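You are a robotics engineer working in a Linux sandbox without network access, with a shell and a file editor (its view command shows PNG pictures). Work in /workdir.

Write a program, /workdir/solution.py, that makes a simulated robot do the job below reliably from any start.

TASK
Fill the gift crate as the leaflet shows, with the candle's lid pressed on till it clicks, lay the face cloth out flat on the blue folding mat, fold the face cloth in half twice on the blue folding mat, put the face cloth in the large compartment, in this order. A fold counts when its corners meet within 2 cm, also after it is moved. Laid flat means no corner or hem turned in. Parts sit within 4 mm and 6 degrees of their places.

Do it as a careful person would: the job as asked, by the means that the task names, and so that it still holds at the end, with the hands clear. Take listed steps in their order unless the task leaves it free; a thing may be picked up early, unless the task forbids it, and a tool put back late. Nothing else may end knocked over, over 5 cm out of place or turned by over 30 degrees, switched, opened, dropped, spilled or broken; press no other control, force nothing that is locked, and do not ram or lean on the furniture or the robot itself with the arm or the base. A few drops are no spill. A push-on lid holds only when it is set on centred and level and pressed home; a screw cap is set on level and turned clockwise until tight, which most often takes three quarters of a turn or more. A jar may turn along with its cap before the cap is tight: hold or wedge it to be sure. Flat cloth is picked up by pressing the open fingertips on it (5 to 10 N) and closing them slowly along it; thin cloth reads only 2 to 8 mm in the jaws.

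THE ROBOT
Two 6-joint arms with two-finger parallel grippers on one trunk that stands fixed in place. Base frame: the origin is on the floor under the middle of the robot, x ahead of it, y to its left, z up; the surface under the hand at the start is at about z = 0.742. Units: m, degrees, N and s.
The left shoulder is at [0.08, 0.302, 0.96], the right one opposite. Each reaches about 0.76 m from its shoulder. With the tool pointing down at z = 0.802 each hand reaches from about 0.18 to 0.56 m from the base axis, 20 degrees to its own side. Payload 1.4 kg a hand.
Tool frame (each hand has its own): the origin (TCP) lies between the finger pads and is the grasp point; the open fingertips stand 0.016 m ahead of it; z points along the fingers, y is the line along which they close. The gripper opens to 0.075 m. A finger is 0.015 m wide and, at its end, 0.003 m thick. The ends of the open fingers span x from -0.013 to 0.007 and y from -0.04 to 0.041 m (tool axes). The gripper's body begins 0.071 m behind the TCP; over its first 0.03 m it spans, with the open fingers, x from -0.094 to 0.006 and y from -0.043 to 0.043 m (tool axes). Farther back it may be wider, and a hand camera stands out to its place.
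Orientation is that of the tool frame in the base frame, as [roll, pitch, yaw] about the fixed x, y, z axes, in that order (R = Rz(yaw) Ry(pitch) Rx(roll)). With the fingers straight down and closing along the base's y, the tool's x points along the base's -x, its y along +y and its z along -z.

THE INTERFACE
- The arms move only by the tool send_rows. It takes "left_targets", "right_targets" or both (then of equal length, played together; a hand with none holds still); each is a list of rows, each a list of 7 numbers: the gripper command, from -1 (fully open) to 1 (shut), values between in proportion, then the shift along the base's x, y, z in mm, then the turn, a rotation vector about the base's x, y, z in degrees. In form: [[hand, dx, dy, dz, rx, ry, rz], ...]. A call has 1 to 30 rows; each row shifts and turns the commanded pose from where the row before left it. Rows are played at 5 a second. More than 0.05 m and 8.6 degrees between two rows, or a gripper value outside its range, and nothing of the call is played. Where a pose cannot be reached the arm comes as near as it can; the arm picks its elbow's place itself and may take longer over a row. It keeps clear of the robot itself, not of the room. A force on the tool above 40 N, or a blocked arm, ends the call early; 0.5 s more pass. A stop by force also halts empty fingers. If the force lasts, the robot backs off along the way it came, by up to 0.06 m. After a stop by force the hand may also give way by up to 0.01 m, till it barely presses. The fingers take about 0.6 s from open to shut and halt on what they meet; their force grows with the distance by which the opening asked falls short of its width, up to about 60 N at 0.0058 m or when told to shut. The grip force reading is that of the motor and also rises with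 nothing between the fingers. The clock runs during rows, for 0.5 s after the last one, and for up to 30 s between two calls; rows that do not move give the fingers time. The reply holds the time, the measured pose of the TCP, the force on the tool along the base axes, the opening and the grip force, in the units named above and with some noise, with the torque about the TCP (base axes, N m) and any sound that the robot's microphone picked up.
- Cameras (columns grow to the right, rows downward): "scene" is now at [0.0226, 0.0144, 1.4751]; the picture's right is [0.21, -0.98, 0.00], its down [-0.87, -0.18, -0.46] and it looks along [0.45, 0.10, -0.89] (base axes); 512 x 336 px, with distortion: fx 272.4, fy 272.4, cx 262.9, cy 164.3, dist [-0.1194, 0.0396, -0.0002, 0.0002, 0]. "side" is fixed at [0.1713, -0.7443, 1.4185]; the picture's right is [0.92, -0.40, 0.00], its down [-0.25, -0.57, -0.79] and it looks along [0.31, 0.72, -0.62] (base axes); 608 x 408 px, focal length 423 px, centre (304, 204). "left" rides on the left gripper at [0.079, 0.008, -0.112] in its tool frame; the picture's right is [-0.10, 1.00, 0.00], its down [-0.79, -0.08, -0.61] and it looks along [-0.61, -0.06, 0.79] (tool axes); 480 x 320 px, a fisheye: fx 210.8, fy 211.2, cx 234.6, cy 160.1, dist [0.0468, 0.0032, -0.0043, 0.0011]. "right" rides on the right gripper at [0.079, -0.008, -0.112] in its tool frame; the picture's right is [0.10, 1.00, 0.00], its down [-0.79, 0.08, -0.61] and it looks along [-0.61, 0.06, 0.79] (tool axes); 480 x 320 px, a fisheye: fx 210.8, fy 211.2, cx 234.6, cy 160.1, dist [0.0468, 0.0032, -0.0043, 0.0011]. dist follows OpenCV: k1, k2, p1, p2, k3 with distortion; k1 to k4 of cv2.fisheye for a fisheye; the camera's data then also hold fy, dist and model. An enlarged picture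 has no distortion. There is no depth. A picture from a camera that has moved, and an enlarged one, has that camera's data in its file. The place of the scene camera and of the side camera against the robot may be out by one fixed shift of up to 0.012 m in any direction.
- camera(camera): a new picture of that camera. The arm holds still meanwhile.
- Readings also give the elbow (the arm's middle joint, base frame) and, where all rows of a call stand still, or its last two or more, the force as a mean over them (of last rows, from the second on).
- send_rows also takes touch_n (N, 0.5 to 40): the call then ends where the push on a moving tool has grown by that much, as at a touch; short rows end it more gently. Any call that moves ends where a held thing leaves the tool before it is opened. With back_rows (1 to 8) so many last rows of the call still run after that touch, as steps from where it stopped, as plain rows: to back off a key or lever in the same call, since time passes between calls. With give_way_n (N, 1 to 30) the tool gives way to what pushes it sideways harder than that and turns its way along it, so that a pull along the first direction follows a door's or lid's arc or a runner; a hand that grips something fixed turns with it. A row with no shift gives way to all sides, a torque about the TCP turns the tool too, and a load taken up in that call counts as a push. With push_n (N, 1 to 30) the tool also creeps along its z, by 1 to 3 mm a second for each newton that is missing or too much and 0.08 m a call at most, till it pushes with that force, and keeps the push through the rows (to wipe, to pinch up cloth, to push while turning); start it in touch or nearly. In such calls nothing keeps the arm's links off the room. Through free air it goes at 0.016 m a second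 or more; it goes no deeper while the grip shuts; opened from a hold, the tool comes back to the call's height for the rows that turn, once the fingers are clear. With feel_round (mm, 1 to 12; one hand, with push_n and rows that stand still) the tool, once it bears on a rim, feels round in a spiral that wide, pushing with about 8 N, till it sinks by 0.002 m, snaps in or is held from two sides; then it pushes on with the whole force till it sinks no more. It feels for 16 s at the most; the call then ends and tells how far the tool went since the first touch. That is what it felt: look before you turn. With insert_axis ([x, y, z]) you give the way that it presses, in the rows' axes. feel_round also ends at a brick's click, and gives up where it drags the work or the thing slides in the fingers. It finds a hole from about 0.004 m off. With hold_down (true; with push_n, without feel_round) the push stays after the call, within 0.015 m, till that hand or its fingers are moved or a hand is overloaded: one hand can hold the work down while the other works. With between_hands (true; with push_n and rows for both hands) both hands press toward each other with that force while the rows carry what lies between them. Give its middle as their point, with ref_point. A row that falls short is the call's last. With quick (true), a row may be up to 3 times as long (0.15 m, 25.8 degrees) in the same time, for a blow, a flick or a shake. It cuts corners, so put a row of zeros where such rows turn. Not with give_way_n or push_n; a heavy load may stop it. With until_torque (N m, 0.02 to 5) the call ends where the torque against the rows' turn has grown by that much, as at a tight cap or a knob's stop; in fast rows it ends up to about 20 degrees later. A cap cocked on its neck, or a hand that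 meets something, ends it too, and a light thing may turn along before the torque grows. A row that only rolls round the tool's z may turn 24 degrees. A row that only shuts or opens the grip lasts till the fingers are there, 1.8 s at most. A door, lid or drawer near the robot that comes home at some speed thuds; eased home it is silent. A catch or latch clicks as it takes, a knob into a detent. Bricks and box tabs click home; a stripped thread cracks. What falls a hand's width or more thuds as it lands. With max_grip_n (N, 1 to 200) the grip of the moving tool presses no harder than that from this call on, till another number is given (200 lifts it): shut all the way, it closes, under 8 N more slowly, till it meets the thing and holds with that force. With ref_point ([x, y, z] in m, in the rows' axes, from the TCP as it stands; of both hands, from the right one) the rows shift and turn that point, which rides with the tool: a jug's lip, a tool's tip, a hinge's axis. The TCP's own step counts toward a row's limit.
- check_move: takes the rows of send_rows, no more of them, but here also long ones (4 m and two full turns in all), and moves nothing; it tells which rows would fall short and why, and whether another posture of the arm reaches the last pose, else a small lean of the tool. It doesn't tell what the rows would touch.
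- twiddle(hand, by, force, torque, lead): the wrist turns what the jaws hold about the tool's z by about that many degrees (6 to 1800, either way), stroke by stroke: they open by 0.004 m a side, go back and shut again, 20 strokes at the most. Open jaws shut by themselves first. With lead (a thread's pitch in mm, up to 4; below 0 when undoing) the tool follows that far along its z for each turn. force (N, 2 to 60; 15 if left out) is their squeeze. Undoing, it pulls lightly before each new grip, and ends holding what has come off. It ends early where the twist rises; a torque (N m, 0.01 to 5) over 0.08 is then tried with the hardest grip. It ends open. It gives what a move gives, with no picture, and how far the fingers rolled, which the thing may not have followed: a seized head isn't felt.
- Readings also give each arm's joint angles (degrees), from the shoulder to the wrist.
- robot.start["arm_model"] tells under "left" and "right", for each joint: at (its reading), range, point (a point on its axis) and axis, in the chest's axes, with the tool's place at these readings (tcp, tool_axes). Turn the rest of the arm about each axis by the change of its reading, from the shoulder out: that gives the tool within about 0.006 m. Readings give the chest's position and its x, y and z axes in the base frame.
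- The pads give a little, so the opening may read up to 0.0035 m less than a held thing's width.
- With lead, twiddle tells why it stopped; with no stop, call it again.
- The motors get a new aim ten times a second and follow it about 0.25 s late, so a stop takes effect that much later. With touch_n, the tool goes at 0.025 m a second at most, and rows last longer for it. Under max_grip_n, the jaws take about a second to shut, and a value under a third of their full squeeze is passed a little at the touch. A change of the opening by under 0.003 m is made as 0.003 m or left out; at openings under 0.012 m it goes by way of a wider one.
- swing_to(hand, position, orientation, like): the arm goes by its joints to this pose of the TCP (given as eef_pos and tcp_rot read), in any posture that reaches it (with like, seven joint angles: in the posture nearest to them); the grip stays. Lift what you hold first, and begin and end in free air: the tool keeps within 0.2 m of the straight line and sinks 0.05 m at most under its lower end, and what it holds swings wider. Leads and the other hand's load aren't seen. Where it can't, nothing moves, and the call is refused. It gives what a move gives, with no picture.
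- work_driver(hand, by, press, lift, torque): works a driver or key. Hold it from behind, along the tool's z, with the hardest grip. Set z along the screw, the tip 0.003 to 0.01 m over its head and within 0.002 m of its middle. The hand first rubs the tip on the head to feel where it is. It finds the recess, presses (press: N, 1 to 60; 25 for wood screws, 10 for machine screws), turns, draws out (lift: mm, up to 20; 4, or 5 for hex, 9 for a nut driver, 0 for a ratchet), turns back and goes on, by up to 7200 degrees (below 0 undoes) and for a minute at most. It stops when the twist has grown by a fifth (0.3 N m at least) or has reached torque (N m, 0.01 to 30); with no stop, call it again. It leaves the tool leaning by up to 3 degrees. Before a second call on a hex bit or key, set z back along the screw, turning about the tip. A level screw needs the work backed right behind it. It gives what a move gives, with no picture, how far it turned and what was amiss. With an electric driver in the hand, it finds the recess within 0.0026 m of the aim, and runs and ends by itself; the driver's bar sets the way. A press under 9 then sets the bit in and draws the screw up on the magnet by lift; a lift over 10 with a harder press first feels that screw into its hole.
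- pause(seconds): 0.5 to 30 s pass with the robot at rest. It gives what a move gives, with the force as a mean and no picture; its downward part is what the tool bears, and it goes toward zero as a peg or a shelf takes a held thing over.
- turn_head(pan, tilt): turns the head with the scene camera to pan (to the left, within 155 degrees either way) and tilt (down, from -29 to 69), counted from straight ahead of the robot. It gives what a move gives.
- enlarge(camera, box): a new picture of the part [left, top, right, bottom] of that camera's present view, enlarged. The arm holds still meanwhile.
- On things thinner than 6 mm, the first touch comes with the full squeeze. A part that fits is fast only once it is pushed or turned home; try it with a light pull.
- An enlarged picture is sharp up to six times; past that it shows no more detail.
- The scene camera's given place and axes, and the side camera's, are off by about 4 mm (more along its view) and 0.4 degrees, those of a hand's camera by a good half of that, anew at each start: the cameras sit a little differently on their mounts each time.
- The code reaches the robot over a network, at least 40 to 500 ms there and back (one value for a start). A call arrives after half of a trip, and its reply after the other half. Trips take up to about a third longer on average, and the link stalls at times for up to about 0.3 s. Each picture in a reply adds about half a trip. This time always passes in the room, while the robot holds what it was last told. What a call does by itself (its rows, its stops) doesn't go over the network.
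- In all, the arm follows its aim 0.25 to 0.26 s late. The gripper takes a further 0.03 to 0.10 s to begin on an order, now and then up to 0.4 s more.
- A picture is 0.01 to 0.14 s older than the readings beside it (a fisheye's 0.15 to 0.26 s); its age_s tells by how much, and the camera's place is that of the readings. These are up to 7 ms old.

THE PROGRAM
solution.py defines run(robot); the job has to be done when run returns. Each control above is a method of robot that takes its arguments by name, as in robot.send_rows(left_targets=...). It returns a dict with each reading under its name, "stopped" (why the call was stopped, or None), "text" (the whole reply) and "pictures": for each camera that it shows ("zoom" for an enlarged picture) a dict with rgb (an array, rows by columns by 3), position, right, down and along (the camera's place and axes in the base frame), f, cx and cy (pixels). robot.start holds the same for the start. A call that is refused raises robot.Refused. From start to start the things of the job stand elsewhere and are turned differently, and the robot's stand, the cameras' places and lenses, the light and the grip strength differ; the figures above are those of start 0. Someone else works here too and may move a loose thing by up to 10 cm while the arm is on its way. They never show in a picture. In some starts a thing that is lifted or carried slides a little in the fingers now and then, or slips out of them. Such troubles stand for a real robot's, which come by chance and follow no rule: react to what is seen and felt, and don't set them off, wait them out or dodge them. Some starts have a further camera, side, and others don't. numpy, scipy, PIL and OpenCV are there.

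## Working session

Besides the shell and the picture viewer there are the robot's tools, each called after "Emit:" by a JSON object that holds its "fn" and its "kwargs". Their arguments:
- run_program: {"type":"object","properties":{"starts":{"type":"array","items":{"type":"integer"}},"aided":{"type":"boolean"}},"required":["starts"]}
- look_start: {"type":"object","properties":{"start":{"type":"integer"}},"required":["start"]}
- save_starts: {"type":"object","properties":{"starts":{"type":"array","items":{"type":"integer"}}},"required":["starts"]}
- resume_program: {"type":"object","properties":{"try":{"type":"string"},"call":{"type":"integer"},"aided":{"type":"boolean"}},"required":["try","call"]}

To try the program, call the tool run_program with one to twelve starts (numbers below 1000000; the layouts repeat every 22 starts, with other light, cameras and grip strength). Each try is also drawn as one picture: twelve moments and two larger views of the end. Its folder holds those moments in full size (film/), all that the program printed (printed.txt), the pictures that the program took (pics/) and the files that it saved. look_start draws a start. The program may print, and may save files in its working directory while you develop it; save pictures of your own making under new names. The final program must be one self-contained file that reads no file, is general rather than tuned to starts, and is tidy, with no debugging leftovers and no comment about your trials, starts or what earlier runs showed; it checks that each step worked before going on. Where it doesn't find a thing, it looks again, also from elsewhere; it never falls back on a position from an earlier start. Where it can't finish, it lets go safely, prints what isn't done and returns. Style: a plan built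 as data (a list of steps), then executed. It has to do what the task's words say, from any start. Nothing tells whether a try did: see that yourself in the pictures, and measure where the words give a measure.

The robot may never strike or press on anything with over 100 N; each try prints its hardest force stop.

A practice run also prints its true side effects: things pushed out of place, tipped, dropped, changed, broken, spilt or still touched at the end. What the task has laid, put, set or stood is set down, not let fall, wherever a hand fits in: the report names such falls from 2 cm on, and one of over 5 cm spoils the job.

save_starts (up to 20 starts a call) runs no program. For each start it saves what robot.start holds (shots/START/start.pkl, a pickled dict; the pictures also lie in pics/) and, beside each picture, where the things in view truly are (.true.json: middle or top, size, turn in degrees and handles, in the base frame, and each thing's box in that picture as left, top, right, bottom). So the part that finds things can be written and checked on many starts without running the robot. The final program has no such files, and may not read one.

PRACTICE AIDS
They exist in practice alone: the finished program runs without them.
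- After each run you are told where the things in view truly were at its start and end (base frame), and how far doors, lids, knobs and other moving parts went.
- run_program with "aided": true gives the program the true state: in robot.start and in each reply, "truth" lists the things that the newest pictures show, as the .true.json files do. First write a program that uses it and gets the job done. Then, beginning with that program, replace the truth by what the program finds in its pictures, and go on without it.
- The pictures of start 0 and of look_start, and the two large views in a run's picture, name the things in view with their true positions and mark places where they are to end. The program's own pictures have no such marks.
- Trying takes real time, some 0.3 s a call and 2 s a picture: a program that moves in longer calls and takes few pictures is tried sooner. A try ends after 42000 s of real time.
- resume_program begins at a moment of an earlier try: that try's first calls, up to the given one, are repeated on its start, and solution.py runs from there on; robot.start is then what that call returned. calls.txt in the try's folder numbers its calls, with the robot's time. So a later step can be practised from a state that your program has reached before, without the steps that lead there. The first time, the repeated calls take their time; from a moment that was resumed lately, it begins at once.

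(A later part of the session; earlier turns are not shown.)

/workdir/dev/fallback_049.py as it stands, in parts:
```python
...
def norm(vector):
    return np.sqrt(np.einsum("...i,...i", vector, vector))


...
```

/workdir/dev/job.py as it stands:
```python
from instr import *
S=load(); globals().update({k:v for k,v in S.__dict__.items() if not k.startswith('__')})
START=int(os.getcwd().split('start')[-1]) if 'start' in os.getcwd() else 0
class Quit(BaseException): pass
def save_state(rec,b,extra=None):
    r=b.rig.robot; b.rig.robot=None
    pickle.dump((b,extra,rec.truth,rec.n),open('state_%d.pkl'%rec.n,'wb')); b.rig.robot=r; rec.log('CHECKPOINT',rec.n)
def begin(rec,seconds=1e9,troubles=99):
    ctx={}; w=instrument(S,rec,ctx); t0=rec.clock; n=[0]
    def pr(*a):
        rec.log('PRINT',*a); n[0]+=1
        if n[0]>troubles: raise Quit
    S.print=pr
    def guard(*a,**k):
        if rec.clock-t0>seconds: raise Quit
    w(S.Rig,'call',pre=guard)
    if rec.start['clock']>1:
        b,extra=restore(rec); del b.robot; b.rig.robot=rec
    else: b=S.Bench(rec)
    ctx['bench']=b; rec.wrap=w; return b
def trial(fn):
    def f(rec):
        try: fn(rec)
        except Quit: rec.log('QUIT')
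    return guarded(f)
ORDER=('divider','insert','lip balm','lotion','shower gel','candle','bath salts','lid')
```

Emit:
{"fn": "run_program", "kwargs": {"starts": [1034,1035,1036,1037,1038,1039,1040,1041,1042,1043,1044,1045]}}

```text
start 1034: the program ran to its end; ended at 532 s after 340 calls; force stops 0; side effects: none; picture: runs/049_start1034/film.png
truly, at the start (base frame, m): crate divider middle [0.47, -0.42, 0.771], turned -6.0 degrees; cork insert middle [0.565, -0.241, 0.753], turned -93.0 degrees; shower gel bottle middle [0.505, 0.464, 0.781], turned 76.0 degrees; lotion bottle middle [0.594, 0.139, 0.781], turned 96.0 degrees; lip balm stick middle [0.532, 0.416, 0.774], turned -127.0 degrees; bath salts jar middle [0.447, 0.369, 0.771], turned -123.0 degrees; travel candle middle [0.525, 0.34, 0.762], turned -117.0 degrees; candle lid middle [0.573, 0.076, 0.746], turned -23.0 degrees; face cloth middle [0.268, 0.43, 0.761], its own corners [[0.309, 0.496, 0.746], [0.219, 0.451, 0.743], [0.213, 0.299, 0.743], [0.375, 0.462, 0.745]], 34% lying open; blue folding mat top [0.38, 0.065, 0.742], turned -90.0 degrees; large compartment top [0.345, -0.23, 0.745], turned -90.0 degrees; gift crate middle [0.38, -0.23, 0.763], turned -90.0 degrees
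truly, at the end (base frame, m): crate divider middle [0.445, -0.233, 0.772], turned 90.0 degrees; cork insert middle [0.485, -0.232, 0.759], turned -90.0 degrees; shower gel bottle middle [0.485, -0.158, 0.799], turned -23.0 degrees; lotion bottle middle [0.486, -0.193, 0.799], turned 45.0 degrees; lip balm stick middle [0.485, -0.223, 0.792], turned 113.0 degrees; bath salts jar middle [0.486, -0.257, 0.789], turned 179.0 degrees; travel candle middle [0.485, -0.301, 0.78], turned 164.0 degrees; candle lid middle [0.485, -0.301, 0.801], turned -13.0 degrees; face cloth middle [0.338, -0.234, 0.758], its own corners [[0.297, -0.152, 0.749], [0.297, -0.158, 0.77], [0.303, -0.152, 0.76], [0.303, -0.147, 0.752]], 27% lying open; blue folding mat top [0.38, 0.065, 0.742], turned -90.0 degrees; large compartment top [0.345, -0.232, 0.745], turned -90.0 degrees; divider holder middle [0.47, -0.42, 0.748], turned -6.0 degrees; gift crate middle [0.38, -0.232, 0.763], turned -90.0 degrees
bath salts: a hand was stopped on its way: stopped in row 7 (left hand): the held thing left the tool; the commanded pose is now the measured one
All steps are done.

start 1035: the program ran to its end; ended at 682 s after 381 calls; force stops 0; side effects: none; picture: runs/049_start1035/film.png
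truly, at the start (base frame, m): crate divider middle [0.518, -0.563, 0.771], turned -19.0 degrees; cork insert middle [0.735, -0.475, 0.753], turned -21.0 degrees; shower gel bottle middle [0.674, 0.194, 0.781], turned 164.0 degrees; lotion bottle middle [0.609, 0.199, 0.781], turned 159.0 degrees; lip balm stick middle [0.59, 0.278, 0.774], turned 96.0 degrees; bath salts jar middle [0.764, 0.165, 0.771], turned 20.0 degrees; travel candle middle [0.686, -0.052, 0.762], turned -70.0 degrees; candle lid middle [0.553, 0.367, 0.746], turned -74.0 degrees; face cloth middle [0.386, 0.28, 0.762], its own corners [[0.428, 0.344, 0.748], [0.336, 0.302, 0.743], [0.338, 0.146, 0.743], [0.487, 0.314, 0.745]], 33% lying open; blue folding mat top [0.48, -0.085, 0.742], turned -90.0 degrees; large compartment top [0.445, -0.38, 0.745], turned -90.0 degrees; gift crate middle [0.48, -0.38, 0.763], turned -90.0 degrees
truly, at the end (base frame, m): crate divider middle [0.545, -0.379, 0.772], turned -90.0 degrees; cork insert middle [0.585, -0.378, 0.759], turned -90.0 degrees; shower gel bottle middle [0.586, -0.304, 0.799], turned 94.0 degrees; lotion bottle middle [0.586, -0.339, 0.799], turned 90.0 degrees; lip balm stick middle [0.586, -0.371, 0.792], turned 7.0 degrees; bath salts jar middle [0.586, -0.402, 0.789], turned 11.0 degrees; travel candle middle [0.586, -0.447, 0.78], turned -97.0 degrees; candle lid middle [0.586, -0.447, 0.801], turned 150.0 degrees; face cloth middle [0.447, -0.374, 0.758], its own corners [[0.386, -0.301, 0.749], [0.395, -0.308, 0.77], [0.402, -0.296, 0.759], [0.391, -0.297, 0.753]], 27% lying open; blue folding mat top [0.48, -0.085, 0.742], turned -90.0 degrees; large compartment top [0.445, -0.38, 0.745], turned -90.0 degrees; gift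 crate middle [0.48, -0.379, 0.763], turned -90.0 degrees; divider holder middle [0.518, -0.563, 0.748], turned -19.0 degrees; yellow ribbon spool middle [0.386, 0.845, 0.77], turned -90.0 degrees; purple ribbon spool middle [0.438, 0.845, 0.77], turned -90.0 degrees
bath salts: a hand was stopped on its way: stopped in row 5 (left hand): the held thing left the tool; the commanded pose is now the measured one
All steps are done.

start 1036: the program ran to its end; ended at 628 s after 373 calls; force stops 0; side effects: none; picture: runs/049_start1036/film.png
truly, at the start (base frame, m): crate divider middle [0.449, -0.425, 0.771], turned 16.0 degrees; cork insert middle [0.763, -0.239, 0.753], turned -32.0 degrees; shower gel bottle middle [0.683, 0.18, 0.781], turned -94.0 degrees; lotion bottle middle [0.539, 0.352, 0.781], turned -173.0 degrees; lip balm stick middle [0.556, 0.415, 0.774], turned 67.0 degrees; bath salts jar middle [0.701, 0.359, 0.771], turned -90.0 degrees; travel candle middle [0.635, 0.474, 0.762], turned -21.0 degrees; candle lid middle [0.501, 0.478, 0.746], turned -23.0 degrees; face cloth middle [0.382, 0.375, 0.761], its own corners [[0.411, 0.445, 0.748], [0.327, 0.389, 0.743], [0.354, 0.234, 0.745], [0.475, 0.428, 0.744]], 33% lying open; blue folding mat top [0.48, 0.065, 0.742], turned -90.0 degrees; large compartment top [0.445, -0.23, 0.745], turned -90.0 degrees; gift crate middle [0.48, -0.23, 0.763], turned -90.0 degrees
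truly, at the end (base frame, m): crate divider middle [0.548, -0.234, 0.772], turned 89.0 degrees; cork insert middle [0.587, -0.234, 0.759], turned -91.0 degrees; shower gel bottle middle [0.589, -0.16, 0.799], turned -154.0 degrees; lotion bottle middle [0.588, -0.194, 0.799], turned 96.0 degrees; lip balm stick middle [0.588, -0.226, 0.792], turned 8.0 degrees; bath salts jar middle [0.588, -0.26, 0.789], turned 179.0 degrees; travel candle middle [0.587, -0.302, 0.78], turned -133.0 degrees; candle lid middle [0.587, -0.302, 0.801], turned -85.0 degrees; face cloth middle [0.434, -0.24, 0.758], its own corners [[0.391, -0.158, 0.749], [0.394, -0.165, 0.769], [0.404, -0.155, 0.759], [0.397, -0.155, 0.752]], 26% lying open; blue folding mat top [0.48, 0.065, 0.742], turned -90.0 degrees; large compartment top [0.447, -0.234, 0.745], turned -91.0 degrees; divider holder middle [0.449, -0.426, 0.748], turned 16.0 degrees; gift crate middle [0.482, -0.234, 0.763], turned -91.0 degrees
insert: the right hand was stopped: stopped in row 6 (right hand): the held thing left the tool; the commanded pose is now the measured one
All steps are done.

start 1037: the program ran to its end; ended at 702 s after 413 calls; force stops 0; side effects: none; picture: runs/049_start1037/film.png
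truly, at the start (base frame, m): crate divider middle [0.36, -0.335, 0.771], turned 7.0 degrees; cork insert middle [0.632, -0.236, 0.753], turned -86.0 degrees; shower gel bottle middle [0.53, 0.546, 0.781], turned -115.0 degrees; lotion bottle middle [0.652, 0.186, 0.781], turned -167.0 degrees; lip balm stick middle [0.662, 0.047, 0.774], turned 157.0 degrees; bath salts jar middle [0.465, 0.551, 0.771], turned 179.0 degrees; travel candle middle [0.49, 0.371, 0.762], turned -37.0 degrees; candle lid middle [0.644, 0.48, 0.746], turned -135.0 degrees; face cloth middle [0.331, 0.354, 0.763], its own corners [[0.355, 0.427, 0.743], [0.283, 0.362, 0.743], [0.308, 0.214, 0.745], [0.428, 0.409, 0.745]], 33% lying open; blue folding mat top [0.43, 0.115, 0.742], turned -90.0 degrees; large compartment top [0.395, -0.18, 0.745], turned -90.0 degrees; divider holder middle [0.36, -0.335, 0.748], turned 7.0 degrees; gift crate middle [0.43, -0.18, 0.763], turned -90.0 degrees
truly, at the end (base frame, m): crate divider middle [0.496, -0.181, 0.772], turned 90.0 degrees; cork insert middle [0.535, -0.179, 0.759], turned -90.0 degrees; shower gel bottle middle [0.536, -0.106, 0.799], turned 156.0 degrees; lotion bottle middle [0.536, -0.14, 0.799], turned 134.0 degrees; lip balm stick middle [0.536, -0.171, 0.792], turned -46.0 degrees; bath salts jar middle [0.536, -0.203, 0.789], turned 109.0 degrees; travel candle middle [0.536, -0.247, 0.78], turned -137.0 degrees; candle lid middle [0.536, -0.247, 0.801], turned 174.0 degrees; face cloth middle [0.382, -0.184, 0.759], its own corners [[0.348, -0.1, 0.749], [0.352, -0.103, 0.766], [0.361, -0.097, 0.757], [0.359, -0.097, 0.75]], 26% lying open; blue folding mat top [0.43, 0.115, 0.742], turned -90.0 degrees; large compartment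 top [0.395, -0.181, 0.745], turned -90.0 degrees; divider holder middle [0.36, -0.335, 0.748], turned 8.0 degrees; gift crate middle [0.43, -0.181, 0.763], turned -90.0 degrees
lip balm: a hand was stopped on its way: stopped in row 5 (right hand): the held thing left the tool; the commanded pose is now the measured one
All steps are done.

start 1038: the program ran to its end; ended at 555 s after 339 calls; force stops 0; side effects: none; picture: runs/049_start1038/film.png
truly, at the start (base frame, m): crate divider middle [0.415, -0.34, 0.771], turned 13.0 degrees; cork insert middle [0.642, -0.291, 0.753], turned 92.0 degrees; shower gel bottle middle [0.642, 0.187, 0.781], turned -109.0 degrees; lotion bottle middle [0.687, 0.447, 0.781], turned 56.0 degrees; lip balm stick middle [0.506, 0.582, 0.774], turned 130.0 degrees; bath salts jar middle [0.635, 0.273, 0.771], turned 27.0 degrees; travel candle middle [0.491, 0.372, 0.762], turned 54.0 degrees; candle lid middle [0.652, 0.387, 0.746], turned 9.0 degrees; face cloth middle [0.321, 0.353, 0.763], its own corners [[0.355, 0.423, 0.743], [0.277, 0.366, 0.743], [0.286, 0.217, 0.745], [0.427, 0.383, 0.745]], 32% lying open; blue folding mat top [0.43, 0.115, 0.742], turned -90.0 degrees; large compartment top [0.395, -0.18, 0.745], turned -90.0 degrees; gift crate middle [0.43, -0.18, 0.763], turned -90.0 degrees; divider holder middle [0.415, -0.34, 0.748], turned 13.0 degrees
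truly, at the end (base frame, m): crate divider middle [0.495, -0.18, 0.772], turned 90.0 degrees; cork insert middle [0.535, -0.181, 0.759], turned -90.0 degrees; shower gel bottle middle [0.536, -0.106, 0.799], turned -179.0 degrees; lotion bottle middle [0.536, -0.142, 0.799], turned -24.0 degrees; lip balm stick middle [0.536, -0.173, 0.792], turned 19.0 degrees; bath salts jar middle [0.535, -0.205, 0.789], turned -14.0 degrees; travel candle middle [0.536, -0.249, 0.78], turned -16.0 degrees; candle lid middle [0.536, -0.249, 0.801], turned -34.0 degrees; face cloth middle [0.391, -0.184, 0.758], its own corners [[0.338, -0.108, 0.749], [0.346, -0.114, 0.77], [0.347, -0.105, 0.759], [0.345, -0.101, 0.751]], 27% lying open; blue folding mat top [0.43, 0.115, 0.742], turned -90.0 degrees; large compartment top [0.395, -0.18, 0.745], turned -90.0 degrees; divider holder middle [0.414, -0.339, 0.748], turned 14.0 degrees; gift crate middle [0.43, -0.18, 0.763], turned -90.0 degrees
All steps are done.

start 1039: the program ran to its end; ended at 614 s after 330 calls; force stops 0; side effects: none; picture: runs/049_start1039/film.png
truly, at the start (base frame, m): crate divider middle [0.431, -0.557, 0.771], turned 18.0 degrees; cork insert middle [0.651, -0.485, 0.753], turned 31.0 degrees; shower gel bottle middle [0.52, 0.181, 0.781], turned -59.0 degrees; lotion bottle middle [0.526, 0.246, 0.781], turned 22.0 degrees; lip balm stick middle [0.532, 0.124, 0.774], turned 76.0 degrees; bath salts jar middle [0.586, 0.14, 0.771], turned -144.0 degrees; travel candle middle [0.46, 0.131, 0.762], turned -120.0 degrees; candle lid middle [0.451, 0.233, 0.746], turned -2.0 degrees; face cloth middle [0.263, 0.195, 0.761], its own corners [[0.291, 0.268, 0.747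], [0.21, 0.211, 0.743], [0.222, 0.062, 0.745], [0.36, 0.241, 0.745]], 33% lying open; blue folding mat top [0.38, -0.085, 0.742], turned -90.0 degrees; large compartment top [0.345, -0.38, 0.745], turned -90.0 degrees; gift crate middle [0.38, -0.38, 0.763], turned -90.0 degrees; divider holder middle [0.431, -0.557, 0.748], turned 18.0 degrees; leaflet middle [0.732, -0.106, 0.873], turned -89.0 degrees; yellow ribbon spool middle [0.286, 0.845, 0.77], turned -90.0 degrees
truly, at the end (base frame, m): crate divider middle [0.446, -0.379, 0.772], turned -90.0 degrees; cork insert middle [0.485, -0.38, 0.759], turned -90.0 degrees; shower gel bottle middle [0.486, -0.306, 0.799], turned -138.0 degrees; lotion bottle middle [0.486, -0.341, 0.799], turned -37.0 degrees; lip balm stick middle [0.486, -0.371, 0.792], turned 26.0 degrees; bath salts jar middle [0.486, -0.404, 0.789], turned -138.0 degrees; travel candle middle [0.486, -0.448, 0.78], turned 170.0 degrees; candle lid middle [0.486, -0.448, 0.801], turned -123.0 degrees; face cloth middle [0.349, -0.374, 0.759], its own corners [[0.284, -0.32, 0.749], [0.271, -0.327, 0.757], [0.275, -0.315, 0.75], [0.285, -0.317, 0.754]], 27% lying open; blue folding mat top [0.38, -0.085, 0.742], turned -90.0 degrees; large compartment top [0.345, -0.38, 0.745], turned -90.0 degrees; gift crate middle [0.38, -0.38, 0.763], turned -90.0 degrees; divider holder middle [0.432, -0.558, 0.748], turned 18.0 degrees; purple ribbon spool middle [0.338, 0.845, 0.77], turned -90.0 degrees; spool holder middle [0.39, 0.845, 0.747], turned 0.0 degrees
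bath salts: the bath salts is no longer where it was
All steps are done.

start 1040: the program ran to its end; ended at 1021 s after 543 calls; force stops 0; side effects: none; picture: runs/049_start1040/film.png
truly, at the start (base frame, m): crate divider middle [0.491, -0.414, 0.771], turned -17.0 degrees; cork insert middle [0.766, -0.209, 0.753], turned -171.0 degrees; shower gel bottle middle [0.643, 0.303, 0.781], turned -177.0 degrees; lotion bottle middle [0.716, 0.438, 0.781], turned -16.0 degrees; lip balm stick middle [0.533, 0.373, 0.774], turned -174.0 degrees; bath salts jar middle [0.697, 0.184, 0.771], turned -45.0 degrees; travel candle middle [0.556, 0.29, 0.762], turned -104.0 degrees; candle lid middle [0.702, 0.284, 0.746], turned -54.0 degrees; face cloth middle [0.365, 0.35, 0.763], its own corners [[0.411, 0.401, 0.743], [0.32, 0.369, 0.743], [0.309, 0.222, 0.743], [0.469, 0.378, 0.744]], 31% lying open; blue folding mat top [0.48, 0.065, 0.742], turned -90.0 degrees; large compartment top [0.445, -0.23, 0.745], turned -90.0 degrees; gift crate middle [0.48, -0.23, 0.763], turned -90.0 degrees
truly, at the end (base frame, m): crate divider middle [0.546, -0.23, 0.772], turned 90.0 degrees; cork insert middle [0.586, -0.229, 0.759], turned -90.0 degrees; shower gel bottle middle [0.587, -0.155, 0.799], turned 113.0 degrees; lotion bottle middle [0.587, -0.191, 0.799], turned -82.0 degrees; lip balm stick middle [0.587, -0.221, 0.792], turned 64.0 degrees; bath salts jar middle [0.587, -0.254, 0.789], turned 146.0 degrees; travel candle middle [0.587, -0.297, 0.78], turned 177.0 degrees; candle lid middle [0.587, -0.297, 0.801], turned -85.0 degrees; face cloth middle [0.432, -0.236, 0.759], its own corners [[0.386, -0.157, 0.759], [0.383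, -0.16, 0.754], [0.383, -0.164, 0.749], [0.379, -0.169, 0.765]], 26% lying open; blue folding mat top [0.48, 0.065, 0.742], turned -90.0 degrees; large compartment top [0.446, -0.229, 0.745], turned -90.0 degrees; divider holder middle [0.491, -0.414, 0.748], turned -17.0 degrees; gift crate middle [0.481, -0.229, 0.763], turned -90.0 degrees
lip balm: the lip balm is no longer where it was
lotion: a hand was stopped on its way: stopped in row 16 (left hand): the held thing left the tool; the commanded pose is now the measured one
bath salts: a hand was stopped on its way: stopped in row 4 (right hand): the held thing left the tool; the commanded pose is now the measured one
Could not fold the face cloth in half again: the corners of the face cloth do not meet
face cloth: stopped in row 4 (left hand): the held thing left the tool; the commanded pose is now the measured one
face cloth: the jaws did not get the layers that they should
face cloth: the jaws did not get the layers that they should
All steps are done.

start 1041: the program ran to its end; ended at 772 s after 384 calls; force stops 0; side effects: none; picture: runs/049_start1041/film.png
truly, at the start (base frame, m): crate divider middle [0.467, -0.516, 0.771], turned 16.0 degrees; cork insert middle [0.721, -0.439, 0.753], turned -53.0 degrees; shower gel bottle middle [0.657, 0.296, 0.781], turned 41.0 degrees; lotion bottle middle [0.585, 0.409, 0.781], turned 53.0 degrees; lip balm stick middle [0.567, 0.256, 0.774], turned -76.0 degrees; bath salts jar middle [0.603, 0.209, 0.771], turned 86.0 degrees; travel candle middle [0.696, 0.026, 0.762], turned -3.0 degrees; candle lid middle [0.526, 0.198, 0.746], turned 0.0 degrees; face cloth middle [0.367, 0.273, 0.762], its own corners [[0.399,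 0.346, 0.743], [0.318, 0.29, 0.743], [0.327, 0.138, 0.743], [0.47, 0.311, 0.744]], 33% lying open; blue folding mat top [0.48, -0.035, 0.742], turned -90.0 degrees; large compartment top [0.445, -0.33, 0.745], turned -90.0 degrees; gift crate middle [0.48, -0.33, 0.763], turned -90.0 degrees
truly, at the end (base frame, m): crate divider middle [0.546, -0.33, 0.772], turned -90.0 degrees; cork insert middle [0.586, -0.327, 0.759], turned -90.0 degrees; shower gel bottle middle [0.586, -0.253, 0.799], turned -48.0 degrees; lotion bottle middle [0.586, -0.289, 0.799], turned -56.0 degrees; lip balm stick middle [0.587, -0.318, 0.792], turned -167.0 degrees; bath salts jar middle [0.587, -0.351, 0.789], turned 8.0 degrees; travel candle middle [0.587, -0.396, 0.78], turned -97.0 degrees; candle lid middle [0.587, -0.396, 0.801], turned -30.0 degrees; face cloth middle [0.439, -0.331, 0.758], its own corners [[0.381, -0.26, 0.749], [0.383, -0.264, 0.77], [0.393, -0.252, 0.757], [0.388, -0.255, 0.752]], 26% lying open; blue folding mat top [0.48, -0.035, 0.742], turned -90.0 degrees; large compartment top [0.446, -0.329, 0.745], turned -90.0 degrees; divider holder middle [0.468, -0.518, 0.748], turned 16.0 degrees; gift crate middle [0.481, -0.329, 0.763], turned -90.0 degrees
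candle: the candle is no longer where it was
All steps are done.

start 1042: the program ran to its end; ended at 496 s after 314 calls; force stops 0; side effects: none; picture: runs/049_start1042/film.png
truly, at the start (base frame, m): crate divider middle [0.357, -0.397, 0.771], turned -17.0 degrees; cork insert middle [0.623, -0.045, 0.754], turned -89.0 degrees; shower gel bottle middle [0.52, 0.392, 0.781], turned -69.0 degrees; lotion bottle middle [0.432, 0.498, 0.781], turned -128.0 degrees; lip balm stick middle [0.631, 0.284, 0.774], turned -153.0 degrees; bath salts jar middle [0.499, 0.302, 0.771], turned 121.0 degrees; travel candle middle [0.334, 0.51, 0.762], turned 164.0 degrees; candle lid middle [0.569, 0.304, 0.746], turned -107.0 degrees; face cloth middle [0.335, 0.345, 0.761], its own corners [[0.353, 0.419, 0.745], [0.28, 0.351, 0.743], [0.327, 0.204, 0.745], [0.426, 0.41, 0.744]], 34% lying open; blue folding mat top [0.43, 0.065, 0.742], turned -90.0 degrees; large compartment top [0.395, -0.23, 0.745], turned -90.0 degrees; gift crate middle [0.43, -0.23, 0.763], turned -90.0 degrees
truly, at the end (base frame, m): crate divider middle [0.496, -0.232, 0.772], turned 90.0 degrees; cork insert middle [0.535, -0.232, 0.759], turned -90.0 degrees; shower gel bottle middle [0.536, -0.159, 0.799], turned -170.0 degrees; lotion bottle middle [0.536, -0.193, 0.799], turned 124.0 degrees; lip balm stick middle [0.536, -0.224, 0.792], turned 127.0 degrees; bath salts jar middle [0.536, -0.257, 0.789], turned 81.0 degrees; travel candle middle [0.536, -0.3, 0.78], turned 30.0 degrees; candle lid middle [0.536, -0.3, 0.801], turned -148.0 degrees; face cloth middle [0.399, -0.246, 0.76], its own corners [[0.371, -0.17, 0.749], [0.36, -0.166, 0.771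], [0.375, -0.158, 0.763], [0.373, -0.162, 0.752]], 26% lying open; blue folding mat top [0.43, 0.065, 0.742], turned -90.0 degrees; large compartment top [0.395, -0.231, 0.745], turned -90.0 degrees; divider holder middle [0.357, -0.397, 0.748], turned -17.0 degrees; gift crate middle [0.43, -0.231, 0.763], turned -90.0 degrees
All steps are done.

start 1043: the program ran to its end; ended at 537 s after 342 calls; force stops 0; side effects: none; picture: runs/049_start1043/film.png
truly, at the start (base frame, m): crate divider middle [0.441, -0.428, 0.771], turned 5.0 degrees; cork insert middle [0.747, -0.381, 0.753], turned -156.0 degrees; shower gel bottle middle [0.566, 0.204, 0.781], turned -168.0 degrees; lotion bottle middle [0.656, 0.24, 0.781], turned 2.0 degrees; lip balm stick middle [0.513, 0.265, 0.774], turned 69.0 degrees; bath salts jar middle [0.589, 0.319, 0.771], turned -40.0 degrees; travel candle middle [0.424, 0.47, 0.762], turned 136.0 degrees; candle lid middle [0.688, 0.123, 0.746], turned -75.0 degrees; face cloth middle [0.386, 0.272, 0.761], its own corners [[0.414, 0.344, 0.748], [0.332, 0.286, 0.743], [0.359, 0.132, 0.745], [0.481, 0.324, 0.745]], 34% lying open; blue folding mat top [0.48, 0.015, 0.742], turned -90.0 degrees; large compartment top [0.445, -0.28, 0.745], turned -90.0 degrees; gift crate middle [0.48, -0.28, 0.763], turned -90.0 degrees; divider holder middle [0.441, -0.428, 0.748], turned 5.0 degrees
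truly, at the end (base frame, m): crate divider middle [0.546, -0.282, 0.772], turned 90.0 degrees; cork insert middle [0.585, -0.281, 0.759], turned -90.0 degrees; shower gel bottle middle [0.586, -0.207, 0.799], turned 122.0 degrees; lotion bottle middle [0.585, -0.242, 0.799], turned -79.0 degrees; lip balm stick middle [0.586, -0.273, 0.792], turned -9.0 degrees; bath salts jar middle [0.586, -0.305, 0.789], turned -100.0 degrees; travel candle middle [0.586, -0.349, 0.78], turned 17.0 degrees; candle lid middle [0.586, -0.349, 0.801], turned -94.0 degrees; face cloth middle [0.44, -0.277, 0.758], its own corners [[0.38, -0.214, 0.749], [0.379, -0.215, 0.767], [0.381, -0.206, 0.76], [0.38, -0.206, 0.754]], 26% lying open; blue folding mat top [0.48, 0.015, 0.742], turned -90.0 degrees; large compartment top [0.445, -0.281, 0.745], turned -90.0 degrees; divider holder middle [0.441, -0.426, 0.748], turned 5.0 degrees; gift crate middle [0.48, -0.281, 0.763], turned -90.0 degrees
All steps are done.

start 1044: the program ran to its end; ended at 671 s after 410 calls; force stops 0; side effects: none; picture: runs/049_start1044/film.png
truly, at the start (base frame, m): crate divider middle [0.47, -0.513, 0.771], turned -11.0 degrees; cork insert middle [0.757, -0.342, 0.753], turned -124.0 degrees; shower gel bottle middle [0.688, 0.084, 0.781], turned -81.0 degrees; lotion bottle middle [0.603, 0.291, 0.781], turned 101.0 degrees; lip balm stick middle [0.694, -0.013, 0.774], turned 128.0 degrees; bath salts jar middle [0.577, 0.389, 0.771], turned 108.0 degrees; travel candle middle [0.544, 0.177, 0.762], turned -53.0 degrees; candle lid middle [0.662, 0.281, 0.746], turned 7.0 degrees; face cloth middle [0.364, 0.276, 0.763], its own corners [[0.399, 0.346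, 0.743], [0.321, 0.289, 0.743], [0.329, 0.142, 0.743], [0.469, 0.309, 0.745]], 32% lying open; blue folding mat top [0.48, -0.035, 0.742], turned -90.0 degrees; large compartment top [0.445, -0.33, 0.745], turned -90.0 degrees; gift crate middle [0.48, -0.33, 0.763], turned -90.0 degrees
truly, at the end (base frame, m): crate divider middle [0.546, -0.328, 0.772], turned -90.0 degrees; cork insert middle [0.586, -0.328, 0.759], turned -90.0 degrees; shower gel bottle middle [0.586, -0.253, 0.799], turned 97.0 degrees; lotion bottle middle [0.586, -0.289, 0.799], turned 10.0 degrees; lip balm stick middle [0.586, -0.32, 0.792], turned 110.0 degrees; bath salts jar middle [0.586, -0.352, 0.789], turned 19.0 degrees; travel candle middle [0.587, -0.396, 0.78], turned -174.0 degrees; candle lid middle [0.587, -0.396, 0.801], turned -21.0 degrees; face cloth middle [0.442, -0.332, 0.758], its own corners [[0.384, -0.264, 0.749], [0.379, -0.27, 0.767], [0.39, -0.255, 0.757], [0.39, -0.259, 0.752]], 27% lying open; blue folding mat top [0.48, -0.035, 0.742], turned -90.0 degrees; large compartment top [0.446, -0.329, 0.745], turned -90.0 degrees; divider holder middle [0.47, -0.514, 0.748], turned -11.0 degrees; gift crate middle [0.481, -0.329, 0.763], turned -90.0 degrees
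shower gel: a hand was stopped on its way: stopped in row 4 (right hand): the held thing left the tool; the commanded pose is now the measured one
candle: a hand was stopped on its way: stopped in row 5 (right hand): the held thing left the tool; the commanded pose is now the measured one
All steps are done.

start 1045: the program ran to its end; ended at 1730 s after 898 calls; force stops 0; side effects: none; picture: runs/049_start1045/film.png
truly, at the start (base frame, m): crate divider middle [0.389, -0.351, 0.771], turned -16.0 degrees; cork insert middle [0.607, -0.3, 0.753], turned -108.0 degrees; shower gel bottle middle [0.416, 0.379, 0.781], turned -177.0 degrees; lotion bottle middle [0.516, 0.439, 0.781], turned -166.0 degrees; lip balm stick middle [0.634, 0.148, 0.774], turned 74.0 degrees; bath salts jar middle [0.549, 0.366, 0.771], turned 94.0 degrees; travel candle middle [0.607, 0.088, 0.762], turned -170.0 degrees; candle lid middle [0.392, 0.579, 0.746], turned -100.0 degrees; face cloth middle [0.287, 0.366, 0.76], its own corners [[0.31, 0.438, 0.744], [0.231, 0.379, 0.743], [0.264, 0.222, 0.745], [0.383, 0.428, 0.744]], 35% lying open; blue folding mat top [0.38, 0.115, 0.742], turned -90.0 degrees; large compartment top [0.345, -0.18, 0.745], turned -90.0 degrees; gift crate middle [0.38, -0.18, 0.763], turned -90.0 degrees; divider holder middle [0.389, -0.351, 0.748], turned -16.0 degrees
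truly, at the end (base frame, m): crate divider middle [0.446, -0.183, 0.772], turned 90.0 degrees; cork insert middle [0.486, -0.181, 0.759], turned -90.0 degrees; shower gel bottle middle [0.487, -0.108, 0.799], turned 94.0 degrees; lotion bottle middle [0.487, -0.142, 0.799], turned 105.0 degrees; lip balm stick middle [0.486, -0.172, 0.792], turned 13.0 degrees; bath salts jar middle [0.486, -0.205, 0.789], turned 43.0 degrees; travel candle middle [0.486, -0.25, 0.78], turned 158.0 degrees; candle lid middle [0.486, -0.25, 0.801], turned -168.0 degrees; face cloth middle [0.338, -0.197, 0.76], its own corners [[0.299, -0.12, 0.75], [0.306, -0.118, 0.768], [0.311, -0.113, 0.758], [0.301, -0.115, 0.759]], 26% lying open; blue folding mat top [0.38, 0.115, 0.742], turned -90.0 degrees; large compartment top [0.346, -0.181, 0.745], turned -90.0 degrees; divider holder middle [0.389, -0.35, 0.748], turned -17.0 degrees; gift crate middle [0.381, -0.181, 0.763], turned -90.0 degrees
Could not put the face cloth in the large compartment: the face cloth does not lie folded in the large compartment
Could not put the face cloth in the large compartment: the face cloth does not lie folded in the large compartment
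face cloth: it is no longer where it was
face cloth: the jaws did not get the layers that they should
face cloth: the jaws did not get the layers that they should
face cloth: stopped in row 3 (left hand): the held thing left the tool; the commanded pose is now the measured one
face cloth: the jaws did not get the layers that they should
face cloth: a hand was stopped on its way to it
face cloth: a hand was stopped on its way to it
face cloth: a hand was stopped on its way to it
face cloth: the jaws did not get the layers that they should
Could not lay the face cloth out flat on the mat: the face cloth does not come out flat
face cloth: the jaws did not get the layers that they should
Could not put the face cloth in the large compartment: the face cloth does not lie folded in the large compartment
face cloth: the jaws did not get the layers that they should
face cloth: the jaws did not get the layers that they should
All steps are done.
```

```bash
cd /workdir; ls runs/049_start1045 runs/049_start1045/film; python3 - <<'E'
import numpy as np, itertools
R={1034:[[0.297,-0.152,0.749],[0.297,-0.158,0.77],[0.303,-0.152,0.76],[0.303,-0.147,0.752]],
1035:[[0.386,-0.301,0.749],[0.395,-0.308,0.77],[0.402,-0.296,0.759],[0.391,-0.297,0.753]],
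1036:[[0.391,-0.158,0.749],[0.394,-0.165,0.769],[0.404,-0.155,0.759],[0.397,-0.155,0.752]],
1037:[[0.348,-0.1,0.749],[0.352,-0.103,0.766],[0.361,-0.097,0.757],[0.359,-0.097,0.75]],
1038:[[0.338,-0.108,0.749],[0.346,-0.114,0.77],[0.347,-0.105,0.759],[0.345,-0.101,0.751]],
1039:[[0.284,-0.32,0.749],[0.271,-0.327,0.757],[0.275,-0.315,0.75],[0.285,-0.317,0.754]],
1040:[[0.386,-0.157,0.759],[0.383,-0.16,0.754],[0.383,-0.164,0.749],[0.379,-0.169,0.765]],
1041:[[0.381,-0.26,0.749],[0.383,-0.264,0.77],[0.393,-0.252,0.757],[0.388,-0.255,0.752]],
1042:[[0.371,-0.17,0.749],[0.36,-0.166,0.771],[0.375,-0.158,0.763],[0.373,-0.162,0.752]],
1043:[[0.38,-0.214,0.749],[0.379,-0.215,0.767],[0.381,-0.206,0.76],[0.38,-0.206,0.754]],
1044:[[0.384,-0.264,0.749],[0.379,-0.27,0.767],[0.39,-0.255,0.757],[0.39,-0.259,0.752]],
1045:[[0.299,-0.12,0.75],[0.306,-0.118,0.768],[0.311,-0.113,0.758],[0.301,-0.115,0.759]]}
for s,c in R.items():
    c=np.array(c)*1000; d=c[:,None]-c; print(s,'plan %.1f  3D %.1f'%(np.linalg.norm(d[...,:2],axis=2).max(),np.linalg.norm(d,axis=2).max()))
E
```

```text
runs/049_start1045:
calls.txt
film
film.png
pics
printed.txt
solution.py

runs/049_start1045/film:
00_0s.png
01_116s.png
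02_295s.png
03_670s.png
04_791s.png
05_1008s.png
06_1148s.png
07_1240s.png
08_1384s.png
09_1500s.png
10_1624s.png
11_1730s.png
1034 plan 12.5  3D 21.9
1035 plan 16.8  3D 23.9
1036 plan 14.1  3D 21.4
1037 plan 13.3  3D 18.5
1038 plan 13.0  3D 23.3
1039 plan 17.2  3D 17.5
1040 plan 13.9  3D 17.2
1041 plan 15.6  3D 21.5
1042 plan 17.0  3D 24.9
1043 plan 9.2  3D 18.1
1044 plan 18.6  3D 21.6
1045 plan 13.9  3D 19.4
```

View /workdir/runs/049_start1045/film.png

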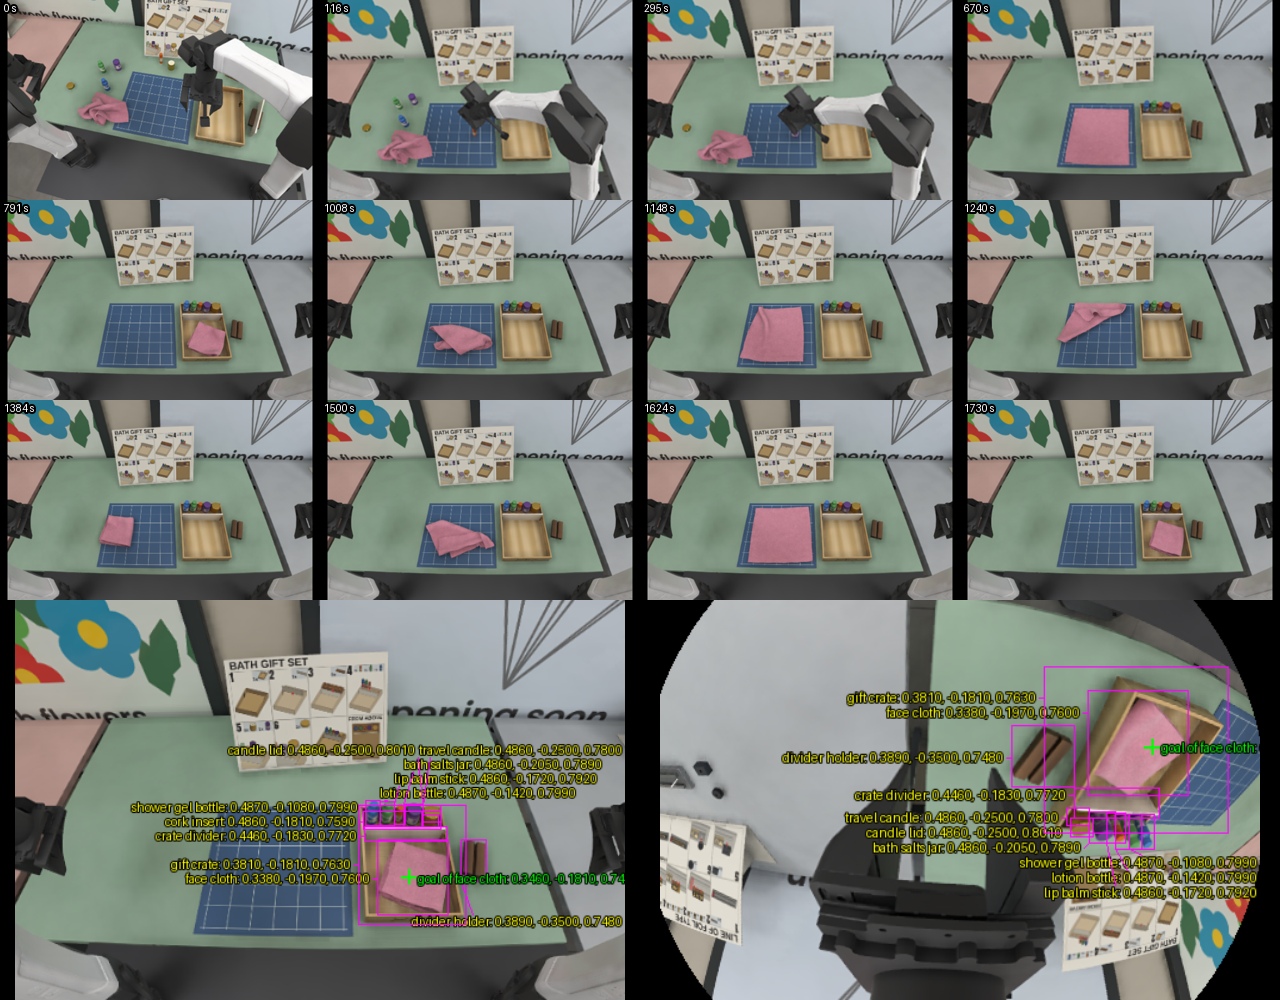

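```bash
cd /workdir && cat dev/var.py; cat dev/clothlog.py; python3 dev/var.py 043 | cut -c1-260; python3 dev/var.py 044 | cut -c1-260
```

```text
"""corner offsets from the bottom corner after each step: D C B"""
import re,glob,sys,numpy as np
def nums(s): return [float(x) for x in re.findall(r'-?\d+\.?\d*',s)]
for d in sorted(glob.glob('/workdir/runs/%s_start*'%sys.argv[1])):
    tag='';order=None;out=[]
    for l in open(d+'/log.txt'):
        l=re.sub(r'^\[\d+ \d+s\] *','',l).strip()
        if l.startswith(('SPREAD','FOLD','STOW','VARIANT')): tag=l[0]+''.join(l.split()[1:2]) if l!='STOW' else 'ST'
        if l.startswith('PRINT'): out.append('!'+l[6:60].replace('face cloth','').replace('Could not','')[:32])
        if l.startswith('fold_error'): out.append('e%.0f'%nums(l)[0])
        if l.startswith('CLOTH look'):
            c=np.reshape(nums(l.split('top')[0]),(4,3)); op=nums(l)[-1]
            if op>.9: order=[np.argmax(c[:,:2]@u) for u in((-1,1),(1,1),(1,-1),(-1,-1))]
            if tag=='S' or order is None: out.append('%s%.2f'%(tag,op)); continue
            c=c[order].astype(int); f=lambda v:'(%d,%d)'%tuple(v[:2])
            out.append('| '+tag+' '+(f(c[1]-c[0])+f(c[2]-c[3]) if op>.42 else ''.join(f(x-c[0]) for x in c[1:])+'z%d/%d'%(c[0,2],c[3,2])))
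    print(d[-3:],' '.join(out))
from job import *
def log_cloth(rec,b,peek=True):
    w=rec.wrap; log=rec.log; mm=lambda v:(np.asarray(v)*1000).round().astype(int).tolist(); of=open('outlines.pkl','wb')
    def say(tag):
        t=rec.truth['face cloth']; log(' CLOTH',tag,mm(np.array(t['own_corners'])-rec.truth['blue folding mat']['top']),'top',round(1000*(t['top_z']-.742)),'open',t['lies_open'])
    def looked(o,f,layers=1):
        o=f.outline; say('look'); q=o.quad(); pickle.dump((rec.n,o.points,b.rig.gains['scene'],(b.rig.head_seat.p,b.rig.head_seat.R),(b.mat.p,b.mat.R)),of); of.flush()
        log('  quad',[mm(b.mat.local(q[k].point)[:2]) for k in(('near','left'),('near','right'),('far','right'),('far','left'))],'area %.2f'%o.openness,'corners',[(*mm(b.mat.local(c.point)[:2]),round(float(c.flaw),1)) for c in o.corners if c.flaw<3.5])
    w(S.Folder,'look',post=looked)
    def desc(s):
        def att(T):
            y=T.R[:,1]*np.sign(s.poses[0].R[:,1]@-s.nip.inward); return '%d/%d/%d'%(bearing(y),np.degrees(np.arcsin(y[2])),np.degrees(np.arctan2(-T.R[2,0],-T.R[2,2])))
        return '%s %.1f %s %s > %s %s'%(s.arm.hand[0],s.cost,mm(b.mat.local(s.nip.anchor)[:2]),att(s.poses[0]),mm(b.mat.local(s.poses[-1](TIP))),att(s.poses[-1])) if s.cost<np.inf else s.arm.hand[0]+' NO@%d'%(len(s.poses)-1)
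    w(S.Folder,'perform',pre=lambda f,ss,**k:log('PERFORM',' | '.join(map(desc,ss))))
    w(S.Outline,'shift_in',post=lambda r,*a:log('  shift',None if r is None else mm(r[:2])))
    def hands(tag,pic):
        def f(*a,**k):
            ss=[x for x in a if isinstance(x,(tuple,list))][-1]
            log('  '+tag,' | '.join('%s o %.1f F %s tip %s'%(s.arm.hand[0],s.arm.opening*1000,s.arm.force.round(),mm(b.mat.local(s.arm.pose(TIP)))) for s in ss))
            if pic and peek:
                for s in ss: b.rig.look(s.arm.hand,s.arm.pose(TIP),pic)
                say(tag)
        return f
    w(S.Folder,'pinch',post=hands('pinched',.06)); w(S.Folder,'carry',post=hands('carried',.08))
    w(S.Folder,'line_up',post=hands('lined',.09)); w(S.Folder,'let_go',post=hands('released',.1))
    return say
529 !shower gel: a hand was stopped o S0.33 S1.00 | F1 (-3,2)(-8,10) e8 | F2 (-3,2)(-1,0)(3,-7)z3/27 e11 | ST (4,14)(5,10)(3,0)z7/29 e17 !All steps are done.
530 !bath salts: the bath salts is no S0.33 S0.55 S1.00 | F1 (2,-2)(-8,8) e7 | F2 (1,-1)(-2,-3)(0,-10)z3/25 e6 | ST (6,5)(-1,3)(-2,-4)z7/26 e12 !All steps are done.
531 !bath salts: a hand was stopped o S0.33 S0.50 S0.97 S0.99 | F1 (-13,-3)(-5,6) e4 | F2 (-13,-2)(-6,1)(-2,-10)z3/21 e13 | ST (-5,5)(0,5)(-4,-6)z7/26 e14 !All steps are done.
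532 !insert: the insert is no longer  !insert: a hand was stopped on it S0.32 S1.00 | F1 (-1,2)(-1,4) e4 | F2 (0,0)(0,6)(0,-8)z3/22 e14 | ST (7,6)(6,9)(-4,-2)z7/28 e15 !All steps are done.
533 S0.33 S0.98 | F1 (-2,-5)(-6,2) e6 | F2 (-1,-4)(-13,4)(-15,-14)z3/19 e16 | ST (4,1)(-5,5)(-14,-14)z7/20 e21 !All steps are done.
534 !lid: the lid is no longer where  !lid: the lid is no longer where  !lid: the lid is no longer where  !lid: the lid is no longer where  S0.31 S1.00 | F1 (-23,-2)(-19,5) e20 ! fold the  in half: the corners  S0.53 !: the jaws did not get the layer S0.53 S0.
535 !divider: the divider did not go  S0.33 S1.00 | F1 (-3,2)(-4,10) e10 | F2 (-2,4)(-6,9)(-11,2)z3/24 e10 | ST (-1,7)(-2,7)(-9,0)z7/22 e71 ! put the  in the large compartme S0.25 S0.40 S0.45 S0.48 S0.53 S0.93 S1.00 | F1 (-10,2)(-16,17) e19 ! fold the  in half
536 !candle: the candle is no longer  S0.34 S0.52 S1.00 | F1 (1,1)(-6,8) e8 | F2 (2,2)(6,7)(6,1)z3/27 e12 | ST (9,12)(9,12)(8,6)z7/24 e13 !All steps are done.
537 !insert: a hand was stopped on it !insert: a hand was stopped on it S0.34 S1.00 | F1 (0,1)(-6,10) e9 | F2 (1,4)(0,8)(1,5)z3/26 e10 | ST (5,11)(2,8)(2,6)z7/25 e10 !All steps are done.
538 !bath salts: a hand was stopped o S0.32 S0.99 | F1 (-12,-3)(-16,4) e11 | F2 (-12,-2)(-14,-1)(0,-13)z3/22 e16 | ST (-11,9)(-14,10)(-7,-3)z12/35 e17 !All steps are done.
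539 S0.35 S1.00 | F1 (5,3)(-3,9) e12 | F2 (5,3)(2,7)(3,-4)z3/22 e12 | ST (12,7)(12,10)(4,0)z7/26 e16 !All steps are done.
540 !lip balm: a hand was stopped on  !bath salts: a hand was stopped o S0.33 S1.00 | F1 (-10,0)(-12,8) e13 | F2 (-10,0)(-10,2)(-2,-11)z3/23 e13 | ST (0,5)(2,5)(-1,-9)z7/29 e15 !All steps are done.
550 S0.34 S0.56 S0.99 | F1 (-3,1)(-16,10) e15 | F2 (-3,2)(-3,-1)(9,-4)z3/25 e13 | ST (-8,13)(-12,9)(-3,4)z7/27 e12 !All steps are done.
551 S0.33 S1.00 | F1 (-12,-4)(-17,9) e19 | F2 (-12,-3)(-13,-1)(5,-5)z3/23 e17 | ST (-3,5)(2,8)(9,-2)z7/30 e17 !All steps are done.
552 S0.33 S0.54 S1.00 | F1 (0,-2)(-6,6) e4 | F2 (0,-3)(2,0)(4,-9)z3/23 e10 | ST (6,5)(8,5)(4,-4)z7/27 e11 !All steps are done.
553 S0.33 S0.50 S1.00 | F1 (5,5)(-8,9) e17 | F2 (6,4)(1,0)(8,-5)z3/23 e8 | ST (9,6)(-1,6)(-2,0)z7/27 e10 !All steps are done.
556 S0.31 S0.99 | F1 (0,-1)(-6,6) e7 | F2 (0,-1)(2,5)(5,-8)z3/23 e13 | ST (12,31)(11,36)(6,19)z7/20 e36 ! put the  in the large compartme S0.27 S0.68 S0.52 !: a hand was stopped on its way  S0.52 !: a hand was stopped on its way  S0.52 !: a hand was stopped on
557 S0.33 S0.99 | F1 (-8,3)(-9,9) e8 | F2 (-8,4)(-7,4)(-2,-1)z3/22 e8 | ST (-6,9)(-11,8)(-13,5)z7/24 e7 !All steps are done.
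559 S0.34 S0.99 | F1 (-10,3)(-14,11) e16 | F2 (-9,4)(-3,7)(4,1)z3/23 e17 | ST (-5,17)(2,14)(2,6)z7/25 e15 !All steps are done.
560 S0.32 S1.00 | F1 (-7,-2)(-11,6) e5 | F2 (-6,-1)(-6,4)(2,-10)z3/23 e14 | ST (3,5)(5,7)(3,-6)z7/28 e13 !All steps are done.
563 S0.34 S1.00 | F1 (3,1)(-11,14) e14 | F2 (3,3)(-6,3)(7,-4)z3/23 e12 | ST (4,8)(0,5)(-2,-4)z7/29 e13 !All steps are done.
564 S0.36 S1.00 | F1 (-1,0)(-5,6) e7 | F2 (-1,1)(-4,13)(-7,4)z3/24 e10 | ST (3,3)(0,12)(-2,-2)z7/24 e11 !All steps are done.
566 S0.33 S1.00 | F1 (-1,1)(-14,8) e14 | F2 (0,1)(-4,-3)(9,-8)z3/25 e13 | ST (6,8)(2,2)(6,-5)z7/28 e13 !All steps are done.
571 S0.33 S1.00 | F1 (2,-2)(1,6) e12 | F2 (2,-1)(3,6)(0,-5)z3/21 e11 | ST (7,5)(3,9)(-3,-1)z7/22 e12 !All steps are done.
```

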